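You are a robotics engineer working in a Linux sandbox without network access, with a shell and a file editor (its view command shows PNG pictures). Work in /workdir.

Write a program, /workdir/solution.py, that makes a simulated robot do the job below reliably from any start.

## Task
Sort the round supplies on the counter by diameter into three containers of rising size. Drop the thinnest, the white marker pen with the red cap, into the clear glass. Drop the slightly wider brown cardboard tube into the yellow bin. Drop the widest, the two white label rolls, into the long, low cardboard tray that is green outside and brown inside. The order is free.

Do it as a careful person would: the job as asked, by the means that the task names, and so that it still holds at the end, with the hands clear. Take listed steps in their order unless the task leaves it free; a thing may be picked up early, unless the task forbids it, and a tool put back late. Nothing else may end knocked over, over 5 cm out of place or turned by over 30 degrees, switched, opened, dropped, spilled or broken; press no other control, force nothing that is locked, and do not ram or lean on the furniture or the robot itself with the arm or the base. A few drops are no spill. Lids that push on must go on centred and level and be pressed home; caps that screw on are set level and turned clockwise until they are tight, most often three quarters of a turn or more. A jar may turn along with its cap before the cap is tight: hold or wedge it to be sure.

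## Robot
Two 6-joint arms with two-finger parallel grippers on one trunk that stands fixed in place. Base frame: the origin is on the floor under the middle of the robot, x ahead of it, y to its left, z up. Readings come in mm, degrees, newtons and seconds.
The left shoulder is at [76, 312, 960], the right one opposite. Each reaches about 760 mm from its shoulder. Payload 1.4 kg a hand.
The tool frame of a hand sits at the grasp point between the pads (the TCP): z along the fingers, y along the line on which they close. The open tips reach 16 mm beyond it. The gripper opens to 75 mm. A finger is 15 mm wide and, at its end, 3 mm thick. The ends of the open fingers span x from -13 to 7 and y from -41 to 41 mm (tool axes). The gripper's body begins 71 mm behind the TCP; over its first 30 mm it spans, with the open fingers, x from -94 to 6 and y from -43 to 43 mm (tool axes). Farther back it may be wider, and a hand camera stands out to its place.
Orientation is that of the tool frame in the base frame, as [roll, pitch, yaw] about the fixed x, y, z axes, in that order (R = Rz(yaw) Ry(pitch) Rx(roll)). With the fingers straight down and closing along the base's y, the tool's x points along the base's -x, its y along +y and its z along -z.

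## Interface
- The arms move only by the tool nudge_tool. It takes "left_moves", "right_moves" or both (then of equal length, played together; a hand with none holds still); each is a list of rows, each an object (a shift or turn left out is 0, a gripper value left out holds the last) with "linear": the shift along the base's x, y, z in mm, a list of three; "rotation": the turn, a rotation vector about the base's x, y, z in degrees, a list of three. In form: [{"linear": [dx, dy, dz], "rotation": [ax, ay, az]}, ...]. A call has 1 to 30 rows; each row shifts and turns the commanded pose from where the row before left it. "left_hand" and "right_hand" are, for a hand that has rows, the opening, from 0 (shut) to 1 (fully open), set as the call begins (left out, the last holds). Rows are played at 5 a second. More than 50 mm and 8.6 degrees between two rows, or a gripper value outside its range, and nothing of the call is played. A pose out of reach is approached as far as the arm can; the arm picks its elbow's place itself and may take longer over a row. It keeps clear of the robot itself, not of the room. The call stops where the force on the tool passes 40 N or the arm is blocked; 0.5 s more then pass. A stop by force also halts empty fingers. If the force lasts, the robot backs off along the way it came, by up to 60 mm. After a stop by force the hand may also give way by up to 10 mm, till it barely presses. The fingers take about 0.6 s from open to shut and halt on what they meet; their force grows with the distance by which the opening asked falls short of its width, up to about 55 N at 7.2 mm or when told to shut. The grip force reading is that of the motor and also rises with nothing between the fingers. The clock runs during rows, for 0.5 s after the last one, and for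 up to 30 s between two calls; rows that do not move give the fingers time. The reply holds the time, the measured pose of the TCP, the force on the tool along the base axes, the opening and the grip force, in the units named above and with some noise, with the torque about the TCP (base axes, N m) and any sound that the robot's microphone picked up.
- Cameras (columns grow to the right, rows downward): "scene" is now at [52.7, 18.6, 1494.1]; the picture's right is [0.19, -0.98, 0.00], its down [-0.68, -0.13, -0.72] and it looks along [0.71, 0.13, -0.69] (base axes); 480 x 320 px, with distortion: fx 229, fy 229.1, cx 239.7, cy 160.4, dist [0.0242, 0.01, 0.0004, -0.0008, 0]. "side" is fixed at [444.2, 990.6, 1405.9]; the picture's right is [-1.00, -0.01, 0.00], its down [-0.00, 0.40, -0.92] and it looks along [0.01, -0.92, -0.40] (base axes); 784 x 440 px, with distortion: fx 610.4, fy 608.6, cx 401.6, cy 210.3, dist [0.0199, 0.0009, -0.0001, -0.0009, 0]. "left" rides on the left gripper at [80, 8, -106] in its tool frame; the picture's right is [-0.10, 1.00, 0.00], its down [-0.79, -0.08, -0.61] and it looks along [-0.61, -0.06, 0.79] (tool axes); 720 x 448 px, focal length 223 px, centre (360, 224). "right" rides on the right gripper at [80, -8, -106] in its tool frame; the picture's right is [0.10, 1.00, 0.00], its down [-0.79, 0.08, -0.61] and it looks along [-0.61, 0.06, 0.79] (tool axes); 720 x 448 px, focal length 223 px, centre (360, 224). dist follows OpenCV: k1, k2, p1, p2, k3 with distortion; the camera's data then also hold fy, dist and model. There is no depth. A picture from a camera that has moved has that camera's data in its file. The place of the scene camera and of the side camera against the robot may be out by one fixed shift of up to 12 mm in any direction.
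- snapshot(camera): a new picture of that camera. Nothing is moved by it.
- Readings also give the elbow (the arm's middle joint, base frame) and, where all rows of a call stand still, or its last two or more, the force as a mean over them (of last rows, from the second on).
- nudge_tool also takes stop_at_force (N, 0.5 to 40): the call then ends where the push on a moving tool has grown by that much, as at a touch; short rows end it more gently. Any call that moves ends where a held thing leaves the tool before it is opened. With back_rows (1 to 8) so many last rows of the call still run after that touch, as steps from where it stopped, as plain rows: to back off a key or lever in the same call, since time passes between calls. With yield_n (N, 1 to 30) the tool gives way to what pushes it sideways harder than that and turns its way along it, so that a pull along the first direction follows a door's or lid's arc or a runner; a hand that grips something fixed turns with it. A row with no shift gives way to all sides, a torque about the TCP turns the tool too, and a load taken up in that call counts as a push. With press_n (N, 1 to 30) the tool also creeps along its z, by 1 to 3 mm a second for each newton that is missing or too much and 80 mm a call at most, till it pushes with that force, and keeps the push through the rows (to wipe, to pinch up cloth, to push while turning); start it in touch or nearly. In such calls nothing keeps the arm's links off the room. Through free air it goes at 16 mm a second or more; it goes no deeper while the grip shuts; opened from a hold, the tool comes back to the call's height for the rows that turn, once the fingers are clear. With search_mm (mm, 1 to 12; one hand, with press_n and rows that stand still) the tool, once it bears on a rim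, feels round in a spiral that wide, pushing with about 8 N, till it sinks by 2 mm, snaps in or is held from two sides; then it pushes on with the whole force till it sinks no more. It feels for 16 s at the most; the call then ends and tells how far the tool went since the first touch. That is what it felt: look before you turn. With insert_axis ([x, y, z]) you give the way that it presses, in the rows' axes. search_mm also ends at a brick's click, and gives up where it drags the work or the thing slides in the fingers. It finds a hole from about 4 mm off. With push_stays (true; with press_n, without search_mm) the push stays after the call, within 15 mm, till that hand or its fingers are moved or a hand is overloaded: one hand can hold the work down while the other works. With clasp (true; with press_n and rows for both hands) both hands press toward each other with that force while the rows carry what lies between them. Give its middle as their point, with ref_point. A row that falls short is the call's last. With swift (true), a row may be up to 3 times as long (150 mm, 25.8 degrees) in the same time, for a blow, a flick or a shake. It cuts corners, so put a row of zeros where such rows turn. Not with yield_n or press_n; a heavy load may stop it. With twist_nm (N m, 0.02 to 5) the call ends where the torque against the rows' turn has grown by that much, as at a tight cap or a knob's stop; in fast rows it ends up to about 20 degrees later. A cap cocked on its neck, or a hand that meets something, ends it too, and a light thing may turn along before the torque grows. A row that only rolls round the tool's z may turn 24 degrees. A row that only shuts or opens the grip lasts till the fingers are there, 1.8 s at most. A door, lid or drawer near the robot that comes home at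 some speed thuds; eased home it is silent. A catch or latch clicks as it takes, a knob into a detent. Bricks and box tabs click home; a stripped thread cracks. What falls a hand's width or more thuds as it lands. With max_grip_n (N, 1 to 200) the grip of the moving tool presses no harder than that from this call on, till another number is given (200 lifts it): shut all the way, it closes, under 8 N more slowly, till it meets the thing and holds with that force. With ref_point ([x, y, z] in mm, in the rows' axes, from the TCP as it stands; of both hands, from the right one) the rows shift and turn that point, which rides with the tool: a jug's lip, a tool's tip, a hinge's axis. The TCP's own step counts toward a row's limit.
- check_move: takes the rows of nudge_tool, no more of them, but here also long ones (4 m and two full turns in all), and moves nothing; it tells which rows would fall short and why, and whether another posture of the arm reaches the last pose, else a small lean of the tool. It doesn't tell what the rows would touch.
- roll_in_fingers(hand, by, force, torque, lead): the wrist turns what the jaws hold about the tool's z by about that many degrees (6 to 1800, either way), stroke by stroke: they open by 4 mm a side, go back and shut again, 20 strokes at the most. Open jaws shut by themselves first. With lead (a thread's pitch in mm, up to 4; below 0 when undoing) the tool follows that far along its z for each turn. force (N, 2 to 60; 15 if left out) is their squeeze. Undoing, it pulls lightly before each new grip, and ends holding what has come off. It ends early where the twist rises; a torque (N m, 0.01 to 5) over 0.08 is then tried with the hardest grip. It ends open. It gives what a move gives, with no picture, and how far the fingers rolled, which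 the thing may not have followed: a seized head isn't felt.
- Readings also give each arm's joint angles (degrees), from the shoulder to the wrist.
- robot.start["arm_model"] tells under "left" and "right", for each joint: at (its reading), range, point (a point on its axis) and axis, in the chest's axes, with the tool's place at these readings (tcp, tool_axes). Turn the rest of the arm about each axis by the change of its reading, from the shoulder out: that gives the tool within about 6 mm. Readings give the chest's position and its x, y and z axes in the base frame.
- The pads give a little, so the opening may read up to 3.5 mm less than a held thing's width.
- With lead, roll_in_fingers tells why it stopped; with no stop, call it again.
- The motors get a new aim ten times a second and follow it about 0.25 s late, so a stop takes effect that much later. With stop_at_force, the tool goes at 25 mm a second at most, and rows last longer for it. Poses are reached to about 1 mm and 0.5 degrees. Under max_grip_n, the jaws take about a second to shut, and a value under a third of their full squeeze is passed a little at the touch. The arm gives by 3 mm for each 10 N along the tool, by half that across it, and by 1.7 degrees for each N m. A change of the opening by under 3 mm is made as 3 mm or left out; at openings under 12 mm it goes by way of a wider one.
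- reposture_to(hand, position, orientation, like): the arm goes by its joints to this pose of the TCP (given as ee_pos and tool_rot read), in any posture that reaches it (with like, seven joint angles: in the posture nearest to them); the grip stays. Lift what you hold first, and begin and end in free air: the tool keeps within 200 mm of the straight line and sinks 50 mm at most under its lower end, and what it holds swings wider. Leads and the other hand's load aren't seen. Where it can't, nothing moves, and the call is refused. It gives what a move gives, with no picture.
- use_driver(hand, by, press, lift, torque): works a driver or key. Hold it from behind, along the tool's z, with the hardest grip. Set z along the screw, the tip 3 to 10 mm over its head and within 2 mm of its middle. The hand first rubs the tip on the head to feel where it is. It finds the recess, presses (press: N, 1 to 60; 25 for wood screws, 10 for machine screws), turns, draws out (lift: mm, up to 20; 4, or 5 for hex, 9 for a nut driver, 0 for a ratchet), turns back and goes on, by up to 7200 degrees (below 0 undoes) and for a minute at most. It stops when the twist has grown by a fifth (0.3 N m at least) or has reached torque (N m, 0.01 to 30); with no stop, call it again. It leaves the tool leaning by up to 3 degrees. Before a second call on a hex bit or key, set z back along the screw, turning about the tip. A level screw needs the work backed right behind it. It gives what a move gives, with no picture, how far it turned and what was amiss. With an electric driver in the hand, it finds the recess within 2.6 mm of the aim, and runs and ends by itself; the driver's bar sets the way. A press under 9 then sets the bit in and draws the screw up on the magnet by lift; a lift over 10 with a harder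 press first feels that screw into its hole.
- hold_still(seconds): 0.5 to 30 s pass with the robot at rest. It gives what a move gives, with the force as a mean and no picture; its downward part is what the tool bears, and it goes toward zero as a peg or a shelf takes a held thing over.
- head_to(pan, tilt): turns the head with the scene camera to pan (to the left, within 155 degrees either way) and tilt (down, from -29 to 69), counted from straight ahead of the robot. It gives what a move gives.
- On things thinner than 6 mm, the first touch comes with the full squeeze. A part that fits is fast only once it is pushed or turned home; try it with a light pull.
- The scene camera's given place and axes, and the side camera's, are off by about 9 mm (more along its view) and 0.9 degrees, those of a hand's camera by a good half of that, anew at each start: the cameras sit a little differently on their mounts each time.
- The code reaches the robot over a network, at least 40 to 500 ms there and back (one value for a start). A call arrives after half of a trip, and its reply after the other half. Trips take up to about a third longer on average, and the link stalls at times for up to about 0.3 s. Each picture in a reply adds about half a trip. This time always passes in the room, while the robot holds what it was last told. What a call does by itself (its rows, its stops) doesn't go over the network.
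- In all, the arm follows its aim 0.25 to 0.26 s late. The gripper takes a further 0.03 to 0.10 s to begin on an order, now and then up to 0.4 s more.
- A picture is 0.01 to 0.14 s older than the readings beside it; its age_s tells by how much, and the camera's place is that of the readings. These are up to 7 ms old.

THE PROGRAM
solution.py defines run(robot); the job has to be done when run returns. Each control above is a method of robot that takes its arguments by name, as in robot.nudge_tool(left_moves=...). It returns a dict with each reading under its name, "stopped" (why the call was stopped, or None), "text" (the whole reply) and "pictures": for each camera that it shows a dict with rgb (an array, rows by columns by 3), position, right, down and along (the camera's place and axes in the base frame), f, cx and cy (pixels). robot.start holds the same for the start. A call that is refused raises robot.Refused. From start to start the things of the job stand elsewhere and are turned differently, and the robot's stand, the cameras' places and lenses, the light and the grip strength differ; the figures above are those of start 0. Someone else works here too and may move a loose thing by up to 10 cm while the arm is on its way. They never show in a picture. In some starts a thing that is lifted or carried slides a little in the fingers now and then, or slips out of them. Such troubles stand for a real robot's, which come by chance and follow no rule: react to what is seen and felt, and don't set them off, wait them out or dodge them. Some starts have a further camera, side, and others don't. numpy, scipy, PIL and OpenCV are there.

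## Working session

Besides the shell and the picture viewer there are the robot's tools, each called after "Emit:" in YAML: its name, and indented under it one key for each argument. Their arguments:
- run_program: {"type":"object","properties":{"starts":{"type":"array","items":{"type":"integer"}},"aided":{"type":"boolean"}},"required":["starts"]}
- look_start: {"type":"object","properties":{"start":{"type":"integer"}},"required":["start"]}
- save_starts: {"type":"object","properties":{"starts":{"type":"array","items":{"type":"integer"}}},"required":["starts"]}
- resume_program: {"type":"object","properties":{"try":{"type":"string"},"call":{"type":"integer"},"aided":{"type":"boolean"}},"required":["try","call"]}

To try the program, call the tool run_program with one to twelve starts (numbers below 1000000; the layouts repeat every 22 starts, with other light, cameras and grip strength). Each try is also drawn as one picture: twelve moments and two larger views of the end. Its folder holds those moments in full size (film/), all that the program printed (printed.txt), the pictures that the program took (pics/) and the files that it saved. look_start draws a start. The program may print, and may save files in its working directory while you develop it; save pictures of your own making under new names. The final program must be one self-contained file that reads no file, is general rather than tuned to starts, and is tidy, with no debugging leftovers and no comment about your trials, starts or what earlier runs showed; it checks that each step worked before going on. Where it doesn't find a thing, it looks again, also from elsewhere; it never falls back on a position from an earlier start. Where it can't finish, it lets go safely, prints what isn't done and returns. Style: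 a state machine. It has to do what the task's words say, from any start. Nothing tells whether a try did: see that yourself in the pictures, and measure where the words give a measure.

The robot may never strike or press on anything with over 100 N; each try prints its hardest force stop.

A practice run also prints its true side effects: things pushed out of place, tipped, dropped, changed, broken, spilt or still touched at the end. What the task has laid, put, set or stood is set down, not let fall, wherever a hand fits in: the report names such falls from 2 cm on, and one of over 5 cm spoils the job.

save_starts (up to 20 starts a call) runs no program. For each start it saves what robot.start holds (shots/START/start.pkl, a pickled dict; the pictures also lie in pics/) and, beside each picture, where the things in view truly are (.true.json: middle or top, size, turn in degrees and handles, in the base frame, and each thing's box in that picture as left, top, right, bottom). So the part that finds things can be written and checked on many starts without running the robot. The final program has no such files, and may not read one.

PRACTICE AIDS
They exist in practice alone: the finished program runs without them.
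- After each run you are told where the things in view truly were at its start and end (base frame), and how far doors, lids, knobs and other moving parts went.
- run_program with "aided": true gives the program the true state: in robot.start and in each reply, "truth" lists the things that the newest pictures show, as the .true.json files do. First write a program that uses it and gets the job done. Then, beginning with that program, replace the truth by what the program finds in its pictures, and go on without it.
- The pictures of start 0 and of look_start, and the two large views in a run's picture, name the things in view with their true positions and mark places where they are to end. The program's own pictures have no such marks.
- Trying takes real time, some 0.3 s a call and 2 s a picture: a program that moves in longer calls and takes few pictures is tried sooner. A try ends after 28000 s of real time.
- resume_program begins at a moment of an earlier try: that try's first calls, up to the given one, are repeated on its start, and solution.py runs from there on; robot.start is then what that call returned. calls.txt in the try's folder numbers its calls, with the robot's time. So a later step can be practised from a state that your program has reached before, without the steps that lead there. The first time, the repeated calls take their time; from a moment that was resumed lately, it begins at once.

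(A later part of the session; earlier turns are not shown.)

View /workdir/ends_032.png

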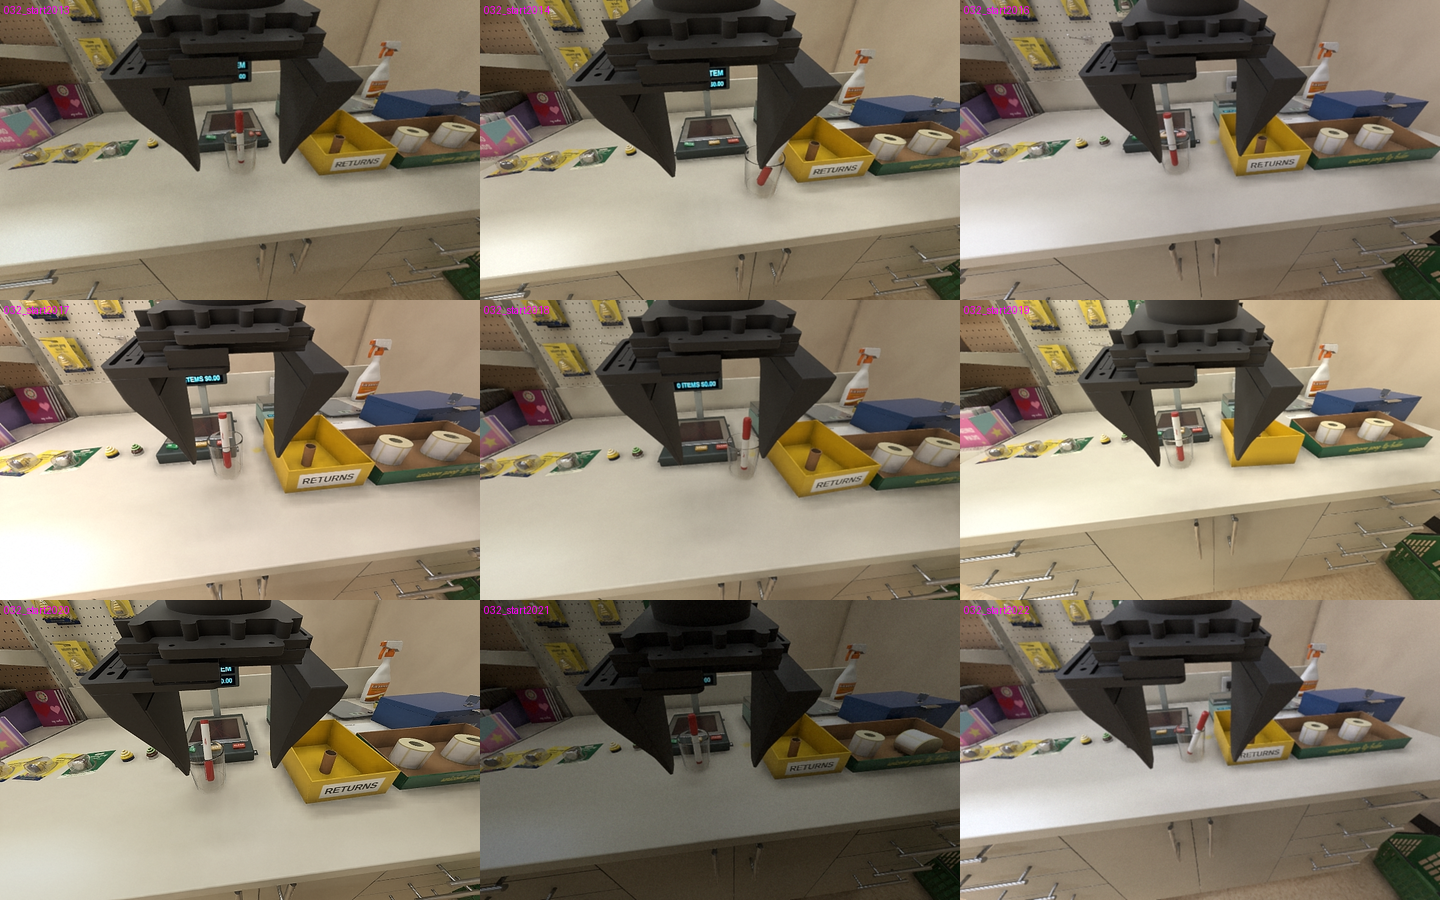

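View /workdir/tmp2018.png

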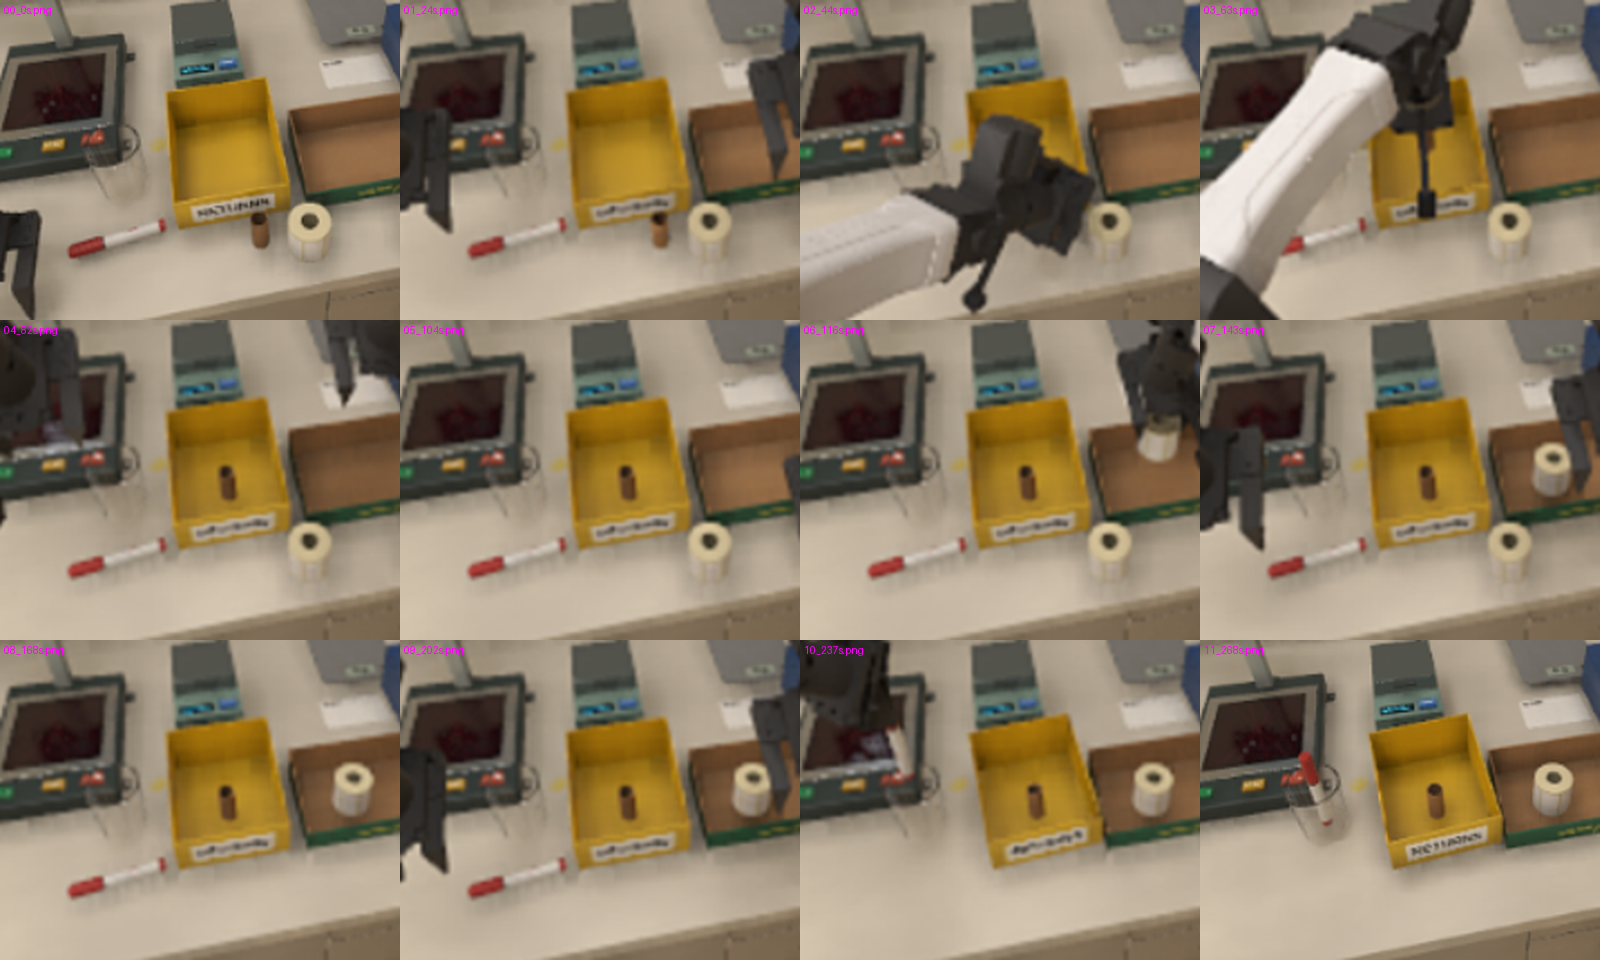

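```bash
cd /workdir && python3 - <<'E'
from PIL import Image, ImageDraw
import json
r='runs/032_start2018/pics/'
fs=['119_left','124_left','133_left','135_left']
M=Image.new('RGB',(1440,896))
for i,f in enumerate(fs):
    im=Image.open(r+f+'.png').convert('RGB').rotate(180)
    ImageDraw.Draw(im).text((4,4),f,fill=(255,0,255))
    M.paste(im,(720*(i%2),448*(i//2)))
    try: print(f,open(r+f+'.json').read()[:400])
    except Exception as e: print(e)
M.save('tmp2018b.png')
E
ls src; wc -l src/*
```

```text
119_left {"position": [289.1, 225.0, 1113.2], "right": [0.1052, 0.9928, 0.0578], "down": [0.5171, -0.1042, 0.8496], "along": [0.8495, -0.0595, -0.5242], "f": 223.2, "cx": 360.0, "cy": 224.0, "age_s": 0.021}
124_left {"position": [470.9, 164.4, 1081.5], "right": [-0.9773, 0.1825, -0.1073], "down": [0.1842, 0.9829, -0.0055], "along": [0.1044, -0.0251, -0.9942], "f": 223.2, "cx": 360.0, "cy": 224.0, "age_s": 0.029}
133_left {"position": [466.4, 164.3, 1071.8], "right": [-0.9962, -0.0546, -0.0685], "down": [-0.0526, 0.9981, -0.0318], "along": [0.0701, -0.0281, -0.9971], "f": 223.2, "cx": 360.0, "cy": 224.0, "age_s": 0.025}
135_left {"position": [450.3, 169.0, 1136.1], "right": [-0.1509, 0.6898, -0.7081], "down": [0.2592, 0.7188, 0.645], "along": [0.954, -0.0863, -0.2872], "f": 223.2, "cx": 360.0, "cy": 224.0, "age_s": 0.041}
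p0_head.py
p1_arm.py
p2_plan.py
p2_scene.py
p2_see.py
p3_body.py
p4_job.py
x1.py
x2.py
x3.py
x_aided.py
x_log.py
x_truth.py
x_util.py
  196 src/p0_head.py
  130 src/p1_arm.py
  209 src/p2_plan.py
  100 src/p2_scene.py
  400 src/p2_see.py
  119 src/p3_body.py
  315 src/p4_job.py
   24 src/x1.py
   25 src/x2.py
   58 src/x3.py
   94 src/x_aided.py
   80 src/x_log.py
   14 src/x_truth.py
   11 src/x_util.py
 1775 total
```

View /workdir/tmp2018b.png

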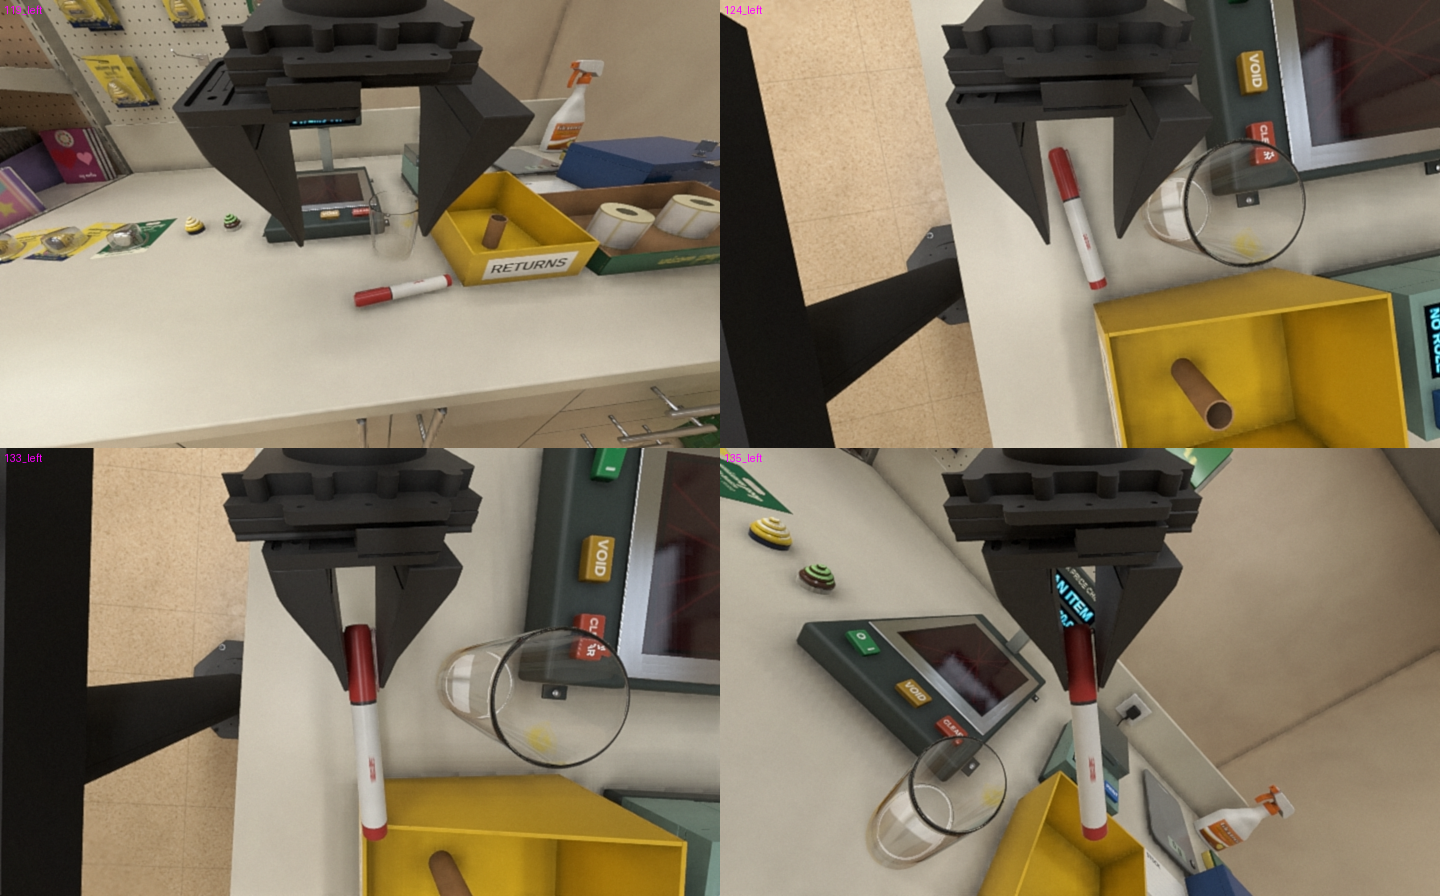

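```bash
cd /workdir && cat src/p2_plan.py src/p4_job.py
```

```text
# ---------------------------------------------------------------- planning

MIN_SLACK = 3.0
MIN_CLEARANCE = 4.0
MARKER_HOLDS = {33.0: 0.0, -33.0: 1.5, 52.0: 4.0, -52.0: 5.5}  # distance beyond the middle: its cost


@dataclass
class Stroke:
    """A tool pose, and the straight way out of it, which is also the way in."""
    pos: np.ndarray
    rot: np.ndarray
    way_out: np.ndarray
    cost: float

    @property
    def inside(self):
        return self.pos, self.rot

    @property
    def outside(self):
        return self.pos + self.way_out, self.rot

    def level_with(self, goal, pose):
        """The pose brought to the height of the goal, along the way out."""
        return pose[0] + self.way_out * (goal[0][2] - pose[0][2]) / self.way_out[2], pose[1]


def as_held(thing, pos, rot):
    """A supply in the tool frame, once the closing pads have centred it and squared it up."""
    load = thing.seen_from(pos, rot)
    return replace(load, centre=load.centre * [1, 0, 1], axis=unit(load.axis * [1, 0, 1]))


def stretch_cost(slack):
    return np.where(slack > MIN_SLACK, np.maximum(15 - slack, 0) * 0.13, np.inf)


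class Planner:
    """Finds grasps, places and paths that one arm can reach without touching the given obstacles."""

    def __init__(self, arm, obstacles):
        self.arm, self.obstacles = arm, obstacles

    def check(self, pos, rot, gap, load=None):
        """Joint slack, clearance from the obstacles and the robot's height over the counter, for many poses."""
        posture, slack = self.arm.solve(pos, rot)
        centres, radii = self.arm.hand_balls(gap)
        link_centres, link_radii = self.arm.link_balls(posture)
        own = len(link_radii) + len(radii)
        if load is not None:
            centres, radii = (np.concatenate(pair) for pair in zip((centres, radii), load_balls(load)))
        centres = np.concatenate([link_centres, pos[:, None] + centres @ rot.transpose(0, 2, 1)], 1)
        radii = np.broadcast_to(np.concatenate([link_radii, radii]), centres.shape[:2])
        low = centres[..., 2] - radii - COUNTER
        near = low < 140
        room = np.full(low.shape, 50.0)
        if self.obstacles:
            points = centres[near]
            room[near] = np.min([obstacle.distance(points) for obstacle in self.obstacles], 0) - radii[near]
        return slack, room.min(1), low[:, :own].min(1)

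    def strain(self, pos, rot, gap, load):
        """A cost for being near limits and obstacles; infinite where a pose is ruled out."""
        slack, clearance, height = self.check(pos, rot, gap, load)
        cost = stretch_cost(slack) + np.maximum(20 - clearance, 0) ** 2 * 0.02
        return np.where((clearance > MIN_CLEARANCE) & (height > 1.0), cost, np.inf)

    def best_stroke(self, pos, rot, cost, ways_out, gap, load=None):
        """The cheapest of the candidate poses that can be entered along one of its ways out, or None."""
        bound = cost + stretch_cost(self.arm.solve(pos, rot)[1])
        order = np.argsort(bound)[:min(np.isfinite(bound).sum(), 5000)]
        best = None
        for first in range(0, len(order), 80):
            batch = order[first:first + 80]
            if best and best.cost <= bound[batch[0]] + 0.2:
                break
            total = cost[batch] + self.strain(pos[batch], rot[batch], gap, load)
            index = batch[np.argsort(total)[:min(np.sum(total < (best.cost if best else np.inf)), 10)]]
            if not len(index):
                continue
            samples = pos[index, None, None] + ways_out[index, :, None] * np.linspace(0, 1, 8)[:, None]
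            turned = np.broadcast_to(rot[index, None, None], samples.shape + (3,))
            along = self.strain(samples.reshape(-1, 3), turned.reshape(-1, 3, 3), gap, load)
            along = along.reshape(samples.shape[:-1]).max(-1) + 0.15 * np.arange(ways_out.shape[1]) + cost[index, None]
            i, way = np.unravel_index(np.argmin(along), along.shape)
            if along[i, way] < (best.cost if best else np.inf):
                best = Stroke(pos[index[i]], rot[index[i]], ways_out[index[i], way], along[i, way])
        return best

    @staticmethod
    def ways_out(rot, rise):
        """Ways up by rise that stay in the plane of the fingers, from upright to leaning back."""
        back = unit(np.cross(UP, rot[..., 1]))
        up = np.cross(rot[..., 1], back)
        return (up[:, None] + back[:, None] * np.array([0, 0.3, 0.6, 0.9])[:, None]) * np.reshape(rise, (-1, 1, 1))

    def azimuth(self, point):
        return np.arctan2(point[1] - self.arm.base[1], point[0] - self.arm.base[0])

    def grasp(self, thing, tilt, shift):
        """The best grasp with this tilt; a lying thing is held shift beyond its middle."""
        size, outward = SUPPLIES[thing.kind], self.azimuth(thing.centre)
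        centre = thing.centre + UP * (thing.support - thing.underside)
        if thing.upright:
            swing = np.radians(np.arange(-90, 91, 7.5))
            rot = tool_frame(outward + swing, tilt)
            pos = np.tile(centre + UP * (size.length / 2 - 10 - size.radius / 3), (len(rot), 1))
            cost = 0.5 * np.abs(swing)
        else:
            flip, lean, skew = grid([0, np.pi], np.radians([0, -7, 7, -14, 14]), np.radians([0, -12, 12, -24, 24]))
            along = np.arctan2(thing.axis[1], thing.axis[0]) + flip
            rot = turn(heading(along + skew) * lean[:, None]) @ tool_frame(along + skew, tilt)
            pos = centre + heading(along) * shift
            tips = np.array([[x, y * (size.gap / 2 + 3), FINGERTIP] for x in (-6, 7) for y in (-1, 1)])
            short = thing.support + 2.0 - pos[:, 2] - (rot[:, 2] @ tips.T).min(1)
            pos = pos + rot[..., 2] * (np.maximum(short, 0) / rot[:, 2, 2])[:, None]
            cost = 12 * np.abs(lean) + 14 * np.abs(skew) + 0.2 * np.abs(wrap(along - outward))
        return self.best_stroke(pos, rot, cost, self.ways_out(rot, 70.0), size.gap)

    def place(self, load, container):
        """The best tool pose that holds the load (given in the tool frame) just over the container's floor."""
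        candidates = self.into_glass if container.kind == "glass" else self.into_box
        return self.best_stroke(*candidates(load, container), SUPPLIES[load.kind].gap, load)

    @staticmethod
    def into_glass(load, glass):
        size, box = SUPPLIES[load.kind], CONTAINERS[glass.kind]
        lean, toward, spin, drop = grid(np.radians([0, 6, 12, 18, 24]), np.radians(np.arange(0, 360, 45)),
                                        np.radians(np.arange(0, 360, 10)), [5, 10, 16, 24, 34])
        down = heading(toward) * np.sin(lean)[:, None] - UP * np.cos(lean)[:, None]
        long_end = load.axis * np.sign(load.axis @ load.centre)
        rot = turn(down * spin[:, None]) @ turn(unit(np.cross(long_end, down)) * np.arccos(down @ long_end)[:, None])
        low = box.floor + drop + size.radius * np.sin(lean)
        depth = (box.back - low) / np.cos(lean)
        centre = glass.centre + UP * ((low + box.back) / 2)[:, None] + down * ((depth - size.length) / 2)[:, None]
        cost = np.where((lean > 0) | (toward == 0), 5.0 * lean + 0.1 * drop + 0.2 * np.maximum(drop - 16, 0), np.inf)
        return centre - rot @ load.centre, rot, cost, (-down * (depth + 25)[:, None])[:, None]

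    def into_box(self, load, container):
        size, box = SUPPLIES[load.kind], CONTAINERS[container.kind]
        reach_x, reach_y = box.half_x - size.radius - 20, box.half_y - size.radius - 25
        slope = np.arctan2(load.axis[0], load.axis[2])
        tilt = slope + np.radians(np.arange(-270, 270, 9))
        tilt = tilt[(tilt > 0.0) & (tilt < 1.25)]
        x, y, swing, tilt, drop = grid(np.linspace(-reach_x, reach_x, 3 + 4 * (reach_x > 40)),
                                       np.linspace(-reach_y, reach_y, 7), np.radians([-30, -15, 0, 15, 30]),
                                       tilt, [2, 9, 17, 28, 40])
        rot = tool_frame(self.azimuth(container.centre) + swing, tilt)
        axis = rot @ load.axis
        centre = (container.centre + np.outer(x, container.axis) + np.outer(y, np.cross(UP, container.axis))
                  + UP * (box.floor + drop + half_height(load.kind, axis))[:, None])
        askew = np.abs(wrap(4 * np.arccos(np.clip(axis[:, 2], -1, 1)))) / 4
        spread = (size.count - 1) * box.half_y * 0.44
        cost = (np.hypot(x, np.abs(y) - spread) * 0.015 + 0.5 * np.abs(swing) + 0.13 * drop + 0.4 * size.radius * askew)
        return centre - rot @ load.centre, rot, cost, self.ways_out(rot, box.back + 18 - box.floor - drop)

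    def job(self, thing, container):
        """The grasp that is cheapest together with the place it allows, or None."""
        holds = MARKER_HOLDS if thing.kind == "marker" else {0.0: 0.0}
        options = []
        for tilt, shift in zip(*grid(np.radians(np.arange(20 if thing.upright else -40, 61, 5)), list(holds))):
            grasp = self.grasp(thing, tilt, shift)
            load = grasp and as_held(thing, grasp.pos, grasp.rot)
            place = load and self.place(load, container)
            if place:
                extra = (place.cost + 0.3 * angle_between(grasp.rot, place.rot) + holds[shift]
                         + 6 * end_on(load.kind, load.axis, 35))
                options.append(replace(grasp, cost=grasp.cost + extra))
        return min(options, key=lambda option: option.cost, default=None)

    def vantage(self, view, thing, pose, gap, load=None, stand_off=0.0):
        """The pose near the given one from which the camera (a view in the tool frame) sees the thing well."""
        back, rise, nod, roll = grid([0, 30, 60, 100, 140], [-30, 0, 30, 60], np.radians([0, 12, 24, 36, 48]),
                                     np.radians([0, -25, 25, -50, 50, -75, 75]))
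        outward = heading(self.azimuth(pose[0]))
        pos = pose[0] - np.outer(back + stand_off, outward) + np.outer(rise + stand_off / 2, UP)
        rot = turn(np.outer(nod, np.cross(UP, outward))) @ pose[1] @ turn(np.outer(roll, UP))
        hidden = view.hides((thing.hull() - pos[:, None]) @ rot).mean(1)
        cost = 8 * hidden + (back + np.abs(rise)) / 70 + 0.6 * (nod + np.abs(roll)) + self.strain(pos, rot, gap, load)
        best = np.argmin(cost)
        return (pos[best], rot[best]) if np.isfinite(cost[best]) else pose

    def path(self, start, goal, gap, load=None):
        """Poses from start to goal, by the joints and arched over what is in the way, or None."""
        ends = self.arm.solve(*(np.array(pair) for pair in zip(start, goal)))[0]
        s = np.linspace(0, 1, 41)[:, None]
        direct = ends[0] + (ends[1] - ends[0]) * s
        arch = np.minimum(np.sin(np.pi * s) * 1.5, 1)
        high = self.arm.solve(self.arm.base + [420, 0, COUNTER + 260], tool_frame(0.0, np.radians(50)))[0]
        raised = (high - direct) * [0, 1, 1, 1, 0, 0]
        best, best_room = None, 0.0
        for lift, blend in ((0, 0), (20, 0), (40, 0), (70, 0), (0, 0.3), (20, 0.3), (0, 0.6), (0, 1.0)):
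            pos, rot = self.arm.pose(direct + raised * arch * blend)
            pos = pos + UP * lift * arch
            slack, clearance, height = self.check(pos, rot, gap, load)
            if load is not None:
                underside = (pos + rot @ load.centre)[:, 2] - half_height(load.kind, rot @ load.axis)
                height = np.minimum(height, underside - COUNTER)
            room = np.minimum(clearance, height)
            if slack.min() < min(1.0, slack[0], slack[-1]) - 0.1:
                continue
            if room.min() >= min(16.0, room[0] - 1, room[-1] - 1):
                return pos, rot
            if room.min() > best_room:
                best, best_room = (pos, rot), room.min()
        return best


# ---------------------------------------------------------------- the job

# Poses of the left hand (the right one mirrors them): x, y, z in mm, then azimuth and tilt in degrees.
LOOKOUTS = [(500, 200, 1090, 0, 32), (400, 220, 1045, 0, 20), (470, 380, 1080, 15, 28), (450, 130, 1130, -15, 33),
            (350, 300, 1010, 0, 5)]
USUAL_LOOKOUTS = 2
PARKED = (360, 430, 1060, 10, 25)
CLEAR_HEIGHT = COUNTER + 125
MAX_PICKS = 6
MAX_CARRIES = 6
MAX_SEARCHES = 3
MAX_ALARMS = 3
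MAX_FAULTS = 4


class State(Enum):
    RAISE = auto()
    CALIBRATE = auto()
    SURVEY = auto()
    CHOOSE = auto()
    APPROACH = auto()
    AIM = auto()
    GRIP = auto()
    LIFT = auto()
    CARRY = auto()
    ALIGN = auto()
    LOWER = auto()
    RELEASE = auto()
    VERIFY = auto()
    PUT_BACK = auto()
    LET_GO = auto()
    FINISH = auto()
    END = auto()


@dataclass
class Job:
    """One supply on its way. While it is held, load is the supply and pinch its held point, in the tool frame."""
    thing: Thing
    hand: str
    grasp: Stroke
    place: Stroke = None
    load: Thing = None
    pinch: np.ndarray = None
    carries: int = 0
    stand_off: float = 0.0

    @property
    def size(self):
        return SUPPLIES[self.thing.kind]


class Sorter:
    """The state machine: each state is the method of its name, which returns the next state."""

    def __init__(self, robot):
        self.body, self.scene = Body(robot), Scene()
        self.first_shots = {hand: (robot.start["pictures"][hand], self.body.reading(hand)) for hand in HANDS}
        self.job = None
        self.picks = Counter()
        self.searches = self.alarms = self.faults = 0

    def step(self, state):
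        try:
            return getattr(self, f"do_{state.name.lower()}")()
        except Exception as fault:
            return self.after_fault(state, repr(fault))

    def after_fault(self, state, reason):
        """The state that makes the hands safe, or tries again, after a refused call or another fault."""
        print(f"{state.name} failed: {reason}")
        self.faults += 1
        if state is State.FINISH:
            return State.END
        if self.job and self.job.load and state is not State.PUT_BACK:
            return State.PUT_BACK
        if self.job and state is not State.LET_GO:
            return State.LET_GO
        if self.faults >= MAX_FAULTS:
            return State.FINISH
        return state if state in (State.RAISE, State.CALIBRATE) else State.SURVEY

    # -- helpers

    def planner(self, hand, without=None):
        return Planner(self.body.arms[hand], [thing for thing in self.scene.things if thing is not without])

    def station(self, hand, values):
        x, y, z, azimuth, tilt = values
        side = self.body.arms[hand].side
        return np.array([x, y * side, z]), tool_frame(np.radians(azimuth) * side, np.radians(tilt))

    def load(self, hand):
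        return self.job.load if self.job and self.job.hand == hand else None

    def travel(self, goals):
        """Takes hands to their goals on clear paths; true if they got there."""
        paths = {hand: self.planner(hand).path(self.body.pose(hand), goal, self.body.gap(hand), self.load(hand))
                 for hand, goal in goals.items()}
        return all(paths.values()) and self.body.follow(paths)

    def station_both(self, values):
        return self.travel({hand: self.station(hand, values) for hand in HANDS})

    def holding(self):
        return self.job.size.radius < self.body.gap(self.job.hand) < 2 * self.job.size.radius + 7

    def look_past_load(self):
        """Takes a picture, finds in it how the load sits, and gives the rest as a view in the tool frame."""
        job = self.job
        view = self.body.tool_view(job.hand)
        seen = fit_held(view, job.load, job.pinch)
        job.load = seen if seen.score > LIKELY else replace(job.load, score=0.0)
        return view.without(job.load.hull())

    def plan_place(self):
        job = self.job
        job.place = self.planner(job.hand).place(job.load, self.scene.home(job.thing.kind))
        return job.place is not None

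    def unsorted(self):
        """How many of each supply are not known to be in their container."""
        return +Counter({kind: size.count - sum(map(self.scene.is_sorted, self.scene.of_kind(kind)))
                         for kind, size in SUPPLIES.items()})

    def carry_on(self):
        """Goes on with the load if it is still in the fingers."""
        if self.holding():
            return State.CARRY
        print(f"The {self.job.thing.kind} slipped out of the fingers.")
        return State.LET_GO

    # -- states

    def do_raise(self):
        """Lifts both hands straight up over everything on the counter."""
        goals = {hand: self.body.pose(hand)[0] * [1, 1, 0] + UP * CLEAR_HEIGHT for hand in HANDS}
        paths = {hand: self.body.line(hand, pos, tool_frame(0.0, np.radians(10))) for hand, pos in goals.items()}
        return State.CALIBRATE if self.body.follow(paths, 0.6) else self.after_fault(State.RAISE, "a hand was stopped")

    def do_calibrate(self):
        shots = {hand: [self.first_shots[hand]] for hand in HANDS}
        for lookout in reversed(LOOKOUTS[:USUAL_LOOKOUTS]):
            self.station_both(lookout)
            for hand in HANDS:
                shots[hand].append(self.body.shoot(hand))
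        for hand in HANDS:
            self.body.calibrate(hand, shots[hand])
        return State.SURVEY

    def do_survey(self):
        """Looks over the counter with both hands, from more places if something doesn't show."""
        self.job, views = None, []
        for hand in HANDS:
            if self.body.gap(hand) < FULL_GAP - 5:
                self.body.grip(hand, FULL_GAP)
        for count, lookout in enumerate(LOOKOUTS, 1):
            self.station_both(lookout)
            views += [self.body.view(hand) for hand in HANDS]
            if count >= USUAL_LOOKOUTS:
                self.scene.rebuild(views)
                if not self.scene.missing():
                    break
        return State.CHOOSE

    def do_choose(self):
        """Picks the next supply, and the hand and the grasp for it."""
        for kind, size in SUPPLIES.items():
            home = self.scene.home(kind)
            if home is None or self.picks[kind] >= MAX_PICKS * size.count:
                continue
            jobs = [Job(thing, hand, self.planner(hand, thing).job(thing, home))
                    for thing in self.scene.of_kind(kind) if not home.holds(thing) for hand in HANDS]
            self.job = min((job for job in jobs if job.grasp), key=lambda job: job.grasp.cost, default=None)
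            if self.job:
                self.picks[kind] += 1
                return State.APPROACH
        self.searches += 1
        return State.SURVEY if self.unsorted() and self.searches < MAX_SEARCHES else State.FINISH

    def do_approach(self):
        job = self.job
        self.body.grip(job.hand, job.size.gap)
        goals = {hand: job.grasp.outside if hand == job.hand else self.station(hand, PARKED) for hand in HANDS}
        return State.AIM if self.travel(goals) and self.body.settle(job.hand, *job.grasp.outside) else State.SURVEY

    def do_aim(self):
        """Looks at the supply and its neighbours from close by, and corrects the grasp."""
        job, scene = self.job, self.scene
        view = self.body.view(job.hand)
        found = scene.track(view, job.thing)
        if found is None:
            return State.SURVEY
        if found.apart(job.thing) > SAME_PLACE:
            scene.update(job.thing, found)
            return State.CHOOSE
        neighbours = [thing for thing in scene.things if thing is not job.thing and not scene.is_sorted(thing)
                      and thing.distance(job.grasp.pos) < 150]
        if self.alarms < MAX_ALARMS and any(scene.has_moved(view, thing) for thing in neighbours):
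            self.alarms += 1
            return State.SURVEY
        twist = turn(UP * np.arcsin(np.cross(job.thing.axis, found.axis)[2]))
        pos = found.centre + twist @ (job.grasp.pos - job.thing.centre)
        pos[2] = job.grasp.pos[2] + 0.7 * np.clip(found.underside - job.thing.support, -4, 6)
        job.grasp = replace(job.grasp, pos=pos, rot=twist @ job.grasp.rot)
        scene.update(job.thing, found)
        return State.GRIP

    def do_grip(self):
        job, body = self.job, self.body
        if not body.settle(job.hand, *job.grasp.outside) or body.feel_to(job.hand, *job.grasp.inside) > 7:
            return State.LET_GO
        body.grip(job.hand, 0.0, max_grip_n=job.size.squeeze)
        if not self.holding():
            return State.LET_GO
        job.load = as_held(job.thing, *body.pose(job.hand))
        job.pinch = job.load.centre + job.load.axis * (job.load.axis @ (PAD_MIDDLE - job.load.centre))
        self.scene.things.remove(job.thing)
        return State.LIFT

    def do_lift(self):
        self.body.straight(self.job.hand, *self.job.grasp.outside)
        return self.carry_on()

    def do_carry(self):
        """Takes the load over its container, held so that the camera sees the container."""
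        job = self.job
        job.carries += 1
        view = self.look_past_load()
        if job.carries > MAX_CARRIES or not self.plan_place():
            return State.PUT_BACK
        goal = self.planner(job.hand).vantage(view, self.scene.home(job.thing.kind), job.place.outside,
                                              self.body.gap(job.hand), job.load, job.stand_off)
        return State.ALIGN if self.travel({job.hand: goal}) and self.holding() else self.carry_on()

    def do_align(self):
        """Looks where the container is now and brings the load right above its place."""
        job, home = self.job, self.scene.home(self.job.thing.kind)
        found = self.scene.track(self.look_past_load().moved(*self.body.pose(job.hand)), home)
        if found is None:
            job.stand_off = (job.stand_off + 50) % 150
            return State.CARRY
        moved = found.apart(home) > SAME_PLACE
        self.scene.update(home, found)
        if moved or job.stand_off or not self.plan_place():
            job.stand_off = 0.0
            return State.CARRY
        there = self.travel({job.hand: job.place.outside}) and self.body.settle(job.hand, *job.place.outside, 3.0)
        return State.LOWER if there and self.holding() else self.carry_on()

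    def do_lower(self):
        """Lowers the load into the container, unless it has slid or doesn't show, or the container has moved."""
        job, body = self.job, self.body
        planned = job.load
        view = self.look_past_load().moved(*body.pose(job.hand))
        unseen = job.load.score < LIKELY and job.carries < MAX_CARRIES // 2
        if unseen or job.load.apart(planned) > 10 or self.scene.has_moved(view, self.scene.home(job.thing.kind)):
            return State.CARRY
        if body.feel_to(job.hand, *job.place.inside, 6.0) < 20:
            return State.RELEASE
        body.straight(job.hand, *job.place.outside)
        return self.carry_on()

    def do_release(self):
        job = self.job
        job.load = None
        self.body.grip(job.hand, job.size.gap)
        self.body.straight(job.hand, *job.place.outside)
        return State.VERIFY

    def do_verify(self):
        """Looks into the container for the supply; if it doesn't show there, the survey will hunt for it."""
        kind, view = self.job.thing.kind, self.body.view(self.job.hand)
        found = self.scene.overturned(view, kind) + ([] if kind == "marker" else search(view, kind))
        self.scene.admit(thing for thing in found if thing.score > CONVINCING[kind] and self.scene.is_sorted(thing))
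        return State.SURVEY

    def do_put_back(self):
        """Sets a load that can't be delivered down where it was taken; it may hang lower by now."""
        hand, grasp = self.job.hand, self.job.grasp
        pos, rot = grasp.outside
        pos = pos + UP * max(COUNTER + 25 - self.job.load.moved(pos, rot).underside, 0)
        for _ in range(3):
            if self.travel({hand: (pos, rot)}) and self.body.settle(hand, pos, rot):
                break
        self.body.feel_to(hand, *grasp.level_with((grasp.pos + UP * 7, rot), self.body.pose(hand)), 8.0)
        return State.LET_GO

    def do_let_go(self):
        """Opens the fingers and backs away from the counter."""
        job = self.job
        job.load = None
        self.body.grip(job.hand, job.size.gap)
        pose = self.body.pose(job.hand)
        clear = job.grasp.level_with(job.grasp.outside, pose)
        if clear[0][2] > pose[0][2] + 5:
            self.body.straight(job.hand, *clear)
        return State.SURVEY

    def do_finish(self):
        self.job = None
        for kind, count in self.unsorted().items():
            print(f"Not done: {count} x {kind} not seen in the {SUPPLIES[kind].home}.")
        if not self.unsorted():
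            print("Done: all supplies are in their containers.")
        self.station_both(PARKED)
        return State.END


def run(robot):
    sorter, state = Sorter(robot), State.RAISE
    while state is not State.END:
        state = sorter.step(state)
```

```bash
cd /workdir && cat build.sh; sed -n 1,70p src/p0_head.py; cat src/p2_scene.py
```

```text
#!/bin/bash
# ./build.sh        -> lib.py only;  ./build.sh dev -> solution.py with logger;  ./build.sh final -> plain solution.py
cd /workdir
cat src/p0_head.py src/p1_arm.py src/p2_see.py src/p2_scene.py src/p2_plan.py src/p3_body.py src/p4_job.py > lib.py
[ "$1" = dev ] && cat lib.py src/x_log.py > solution.py
[ "$1" = final ] && cp lib.py solution.py
exit 0
"""Sort the round supplies on the counter: marker to the glass, tube to the bin, label rolls to the tray.

Lengths are in mm and angles in radians unless a name or comment says otherwise.
"""
from collections import Counter
from copy import copy
from dataclasses import dataclass, replace
from enum import Enum, auto

import cv2
import numpy as np
from scipy.spatial.transform import Rotation, Slerp

HANDS = ("left", "right")
UP = np.array([0.0, 0.0, 1.0])
ACROSS = np.array([0.0, 1.0, 0.0])
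COUNTER = 860.0
WORK_MIDDLE, WORK_HALF = np.array([545.0, 30.0]), np.array([255.0, 600.0])
FULL_GAP = 75.0
FINGERTIP = 16.0


@dataclass(frozen=True)
class Supply:
    """A kind of round thing to be sorted."""
    radius: float
    length: float
    count: int
    home: str
    squeeze: float
    gap: float


@dataclass(frozen=True)
class Container:
    """A kind of container: half extents, rim height at the back and at the front, floor height."""
    half_x: float
    half_y: float
    back: float
    front: float
    floor: float


SUPPLIES = {
    "tube": Supply(radius=12.4, length=54.0, count=1, home="bin", squeeze=10.0, gap=55.0),
    "roll": Supply(radius=30.0, length=54.0, count=2, home="tray", squeeze=20.0, gap=FULL_GAP),
    "marker": Supply(radius=9.0, length=135.0, count=1, home="glass", squeeze=25.0, gap=42.0),
}
CONTAINERS = {
    "bin": Container(half_x=100.0, half_y=84.6, back=85.0, front=61.0, floor=3.0),
    "tray": Container(half_x=75.0, half_y=160.0, back=60.0, front=35.0, floor=3.0),
    "glass": Container(half_x=39.5, half_y=39.5, back=92.0, front=92.0, floor=12.0),
}
BOXES = ("bin", "tray")


# ---------------------------------------------------------------- geometry

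def unit(v):
    v = np.asarray(v, float)
    return v / np.maximum(np.linalg.norm(v, axis=-1, keepdims=True), 1e-9)


def dot(a, b):
    return np.sum(a * b, -1)


def heading(angle):
    """Level unit vectors at these angles from the base's x."""
    angle = np.asarray(angle, float)


# ---------------------------------------------------------------- what is where

COUNTS = {**dict.fromkeys(CONTAINERS, 1), **{kind: size.count for kind, size in SUPPLIES.items()}}
FAINT, LIKELY, PLAIN, SURE = 0.25, 0.33, 0.42, 0.5
CONVINCING = {"tube": SURE, "roll": SURE, "marker": LIKELY}
SAME_PLACE = 18.0
MAX_MOVE = 140.0
PERCHES = (25.0, 45.0, 70.0, CONTAINERS["glass"].back)


def ranked(things):
    return sorted(things, key=lambda thing: -thing.score)


def agreed(views, find):
    """What is found in any of the views, as all of them place and rate it; near, open views count the most."""
    things = []
    for thing in ranked(thing for view in views for thing in find(view)):
        if thing.score > LIKELY and all(thing.apart(other) > SAME_PLACE for other in things):
            fits = [fit_near(view, thing, 4.0) for view in views]
            scores = np.array([max(fit.score, 0.01) for fit in fits])
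            trust = np.array([(1.01 - view.hides(thing.hull()).mean()) / np.linalg.norm(view.origin - thing.centre)
                              for view in views]) ** 4
            centre = np.average([fit.centre for fit in fits], axis=0, weights=trust * scores ** 4)
            things.append(replace(thing, centre=centre, score=np.average(scores, weights=trust * scores)))
    return things


class Scene:
    """What is known of the supplies and the containers."""

    def __init__(self):
        self.things = []

    def of_kind(self, kind):
        return [thing for thing in self.things if thing.kind == kind]

    def home(self, kind):
        """The container in which this kind of supply belongs, if it has been found."""
        return next(iter(self.of_kind(SUPPLIES[kind].home)), None)

    def is_sorted(self, thing):
        home = thing.kind in SUPPLIES and self.home(thing.kind)
        return bool(home) and home.holds(thing)

    def missing(self):
        return [kind for kind, count in COUNTS.items() if len(self.of_kind(kind)) < count]

    def has_room(self, thing, instead_of=None):
        return not any(thing.clashes(other) for other in self.things if other is not instead_of)

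    def admit(self, candidates):
        """Takes in the most credible candidates of the kinds that are missing."""
        for thing in ranked(candidates):
            if thing.score > LIKELY and thing.kind in self.missing() and self.has_room(thing):
                self.things.append(thing)

    def overturned(self, view, kind):
        """Sightings of a supply out of its usual pose: tipped over, or for the marker, in the glass or on a perch."""
        if kind != "marker":
            return search(view, kind, overturned=True)
        return ([thing for glass in self.of_kind("glass") for thing in marker_in(view, glass)]
                + [thing for perch in PERCHES for thing in search(view, kind, perch=perch) if thing.score > SURE])

    def rebuild(self, views):
        """Finds everything anew; what was seen in its container is taken to stay there unless it shows elsewhere."""
        stowed = [thing.seen_from(*self.home(thing.kind).pose) for thing in self.things if self.is_sorted(thing)]
        found = [thing for kind in COUNTS for thing in agreed(views, lambda view: search(view, kind))]
        known, self.things = self.things, []
        self.admit(thing for thing in found if thing.score > SURE or thing.kind in CONTAINERS)
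        self.admit(thing for thing in known if thing.kind in CONTAINERS and thing.kind in self.missing()
                   and any(fit_near(view, thing).score > FAINT for view in views))
        self.admit(thing.moved(*self.home(thing.kind).pose) for thing in stowed if self.home(thing.kind))
        for kind in set(self.missing()) & set(SUPPLIES):
            found += [thing for thing in agreed(views, lambda view: self.overturned(view, kind))
                      if thing.score > CONVINCING[kind]]
        self.admit(found)

    def track(self, view, thing):
        """Where a known thing shows in a view, be it moved; None if it doesn't show."""
        stayed = fit_near(view, thing)
        moved = [other for other in search(view, thing.kind, thing.axis[2] < 0.7)
                 if other.apart(thing) < MAX_MOVE and self.has_room(other, thing)
                 and other.score > max(stayed.score + 0.05, PLAIN)]
        best = max(moved + [stayed], key=lambda other: other.score)
        return best if best.score > LIKELY else None

    def has_moved(self, view, thing):
        """Whether a view shows a known thing well, but somewhere else."""
        found = self.track(view, thing)
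        return found is not None and found.score > PLAIN and found.apart(thing) > 1.5 * SAME_PLACE

    def update(self, thing, found):
        """Puts a thing, and what it holds, at its new place."""
        for held in [other for other in self.things if thing.holds(other)]:
            carried = held.seen_from(*thing.pose).moved(*found.pose)
            held.centre, held.axis = carried.centre, carried.axis
        thing.centre, thing.axis = found.centre, found.axis
```

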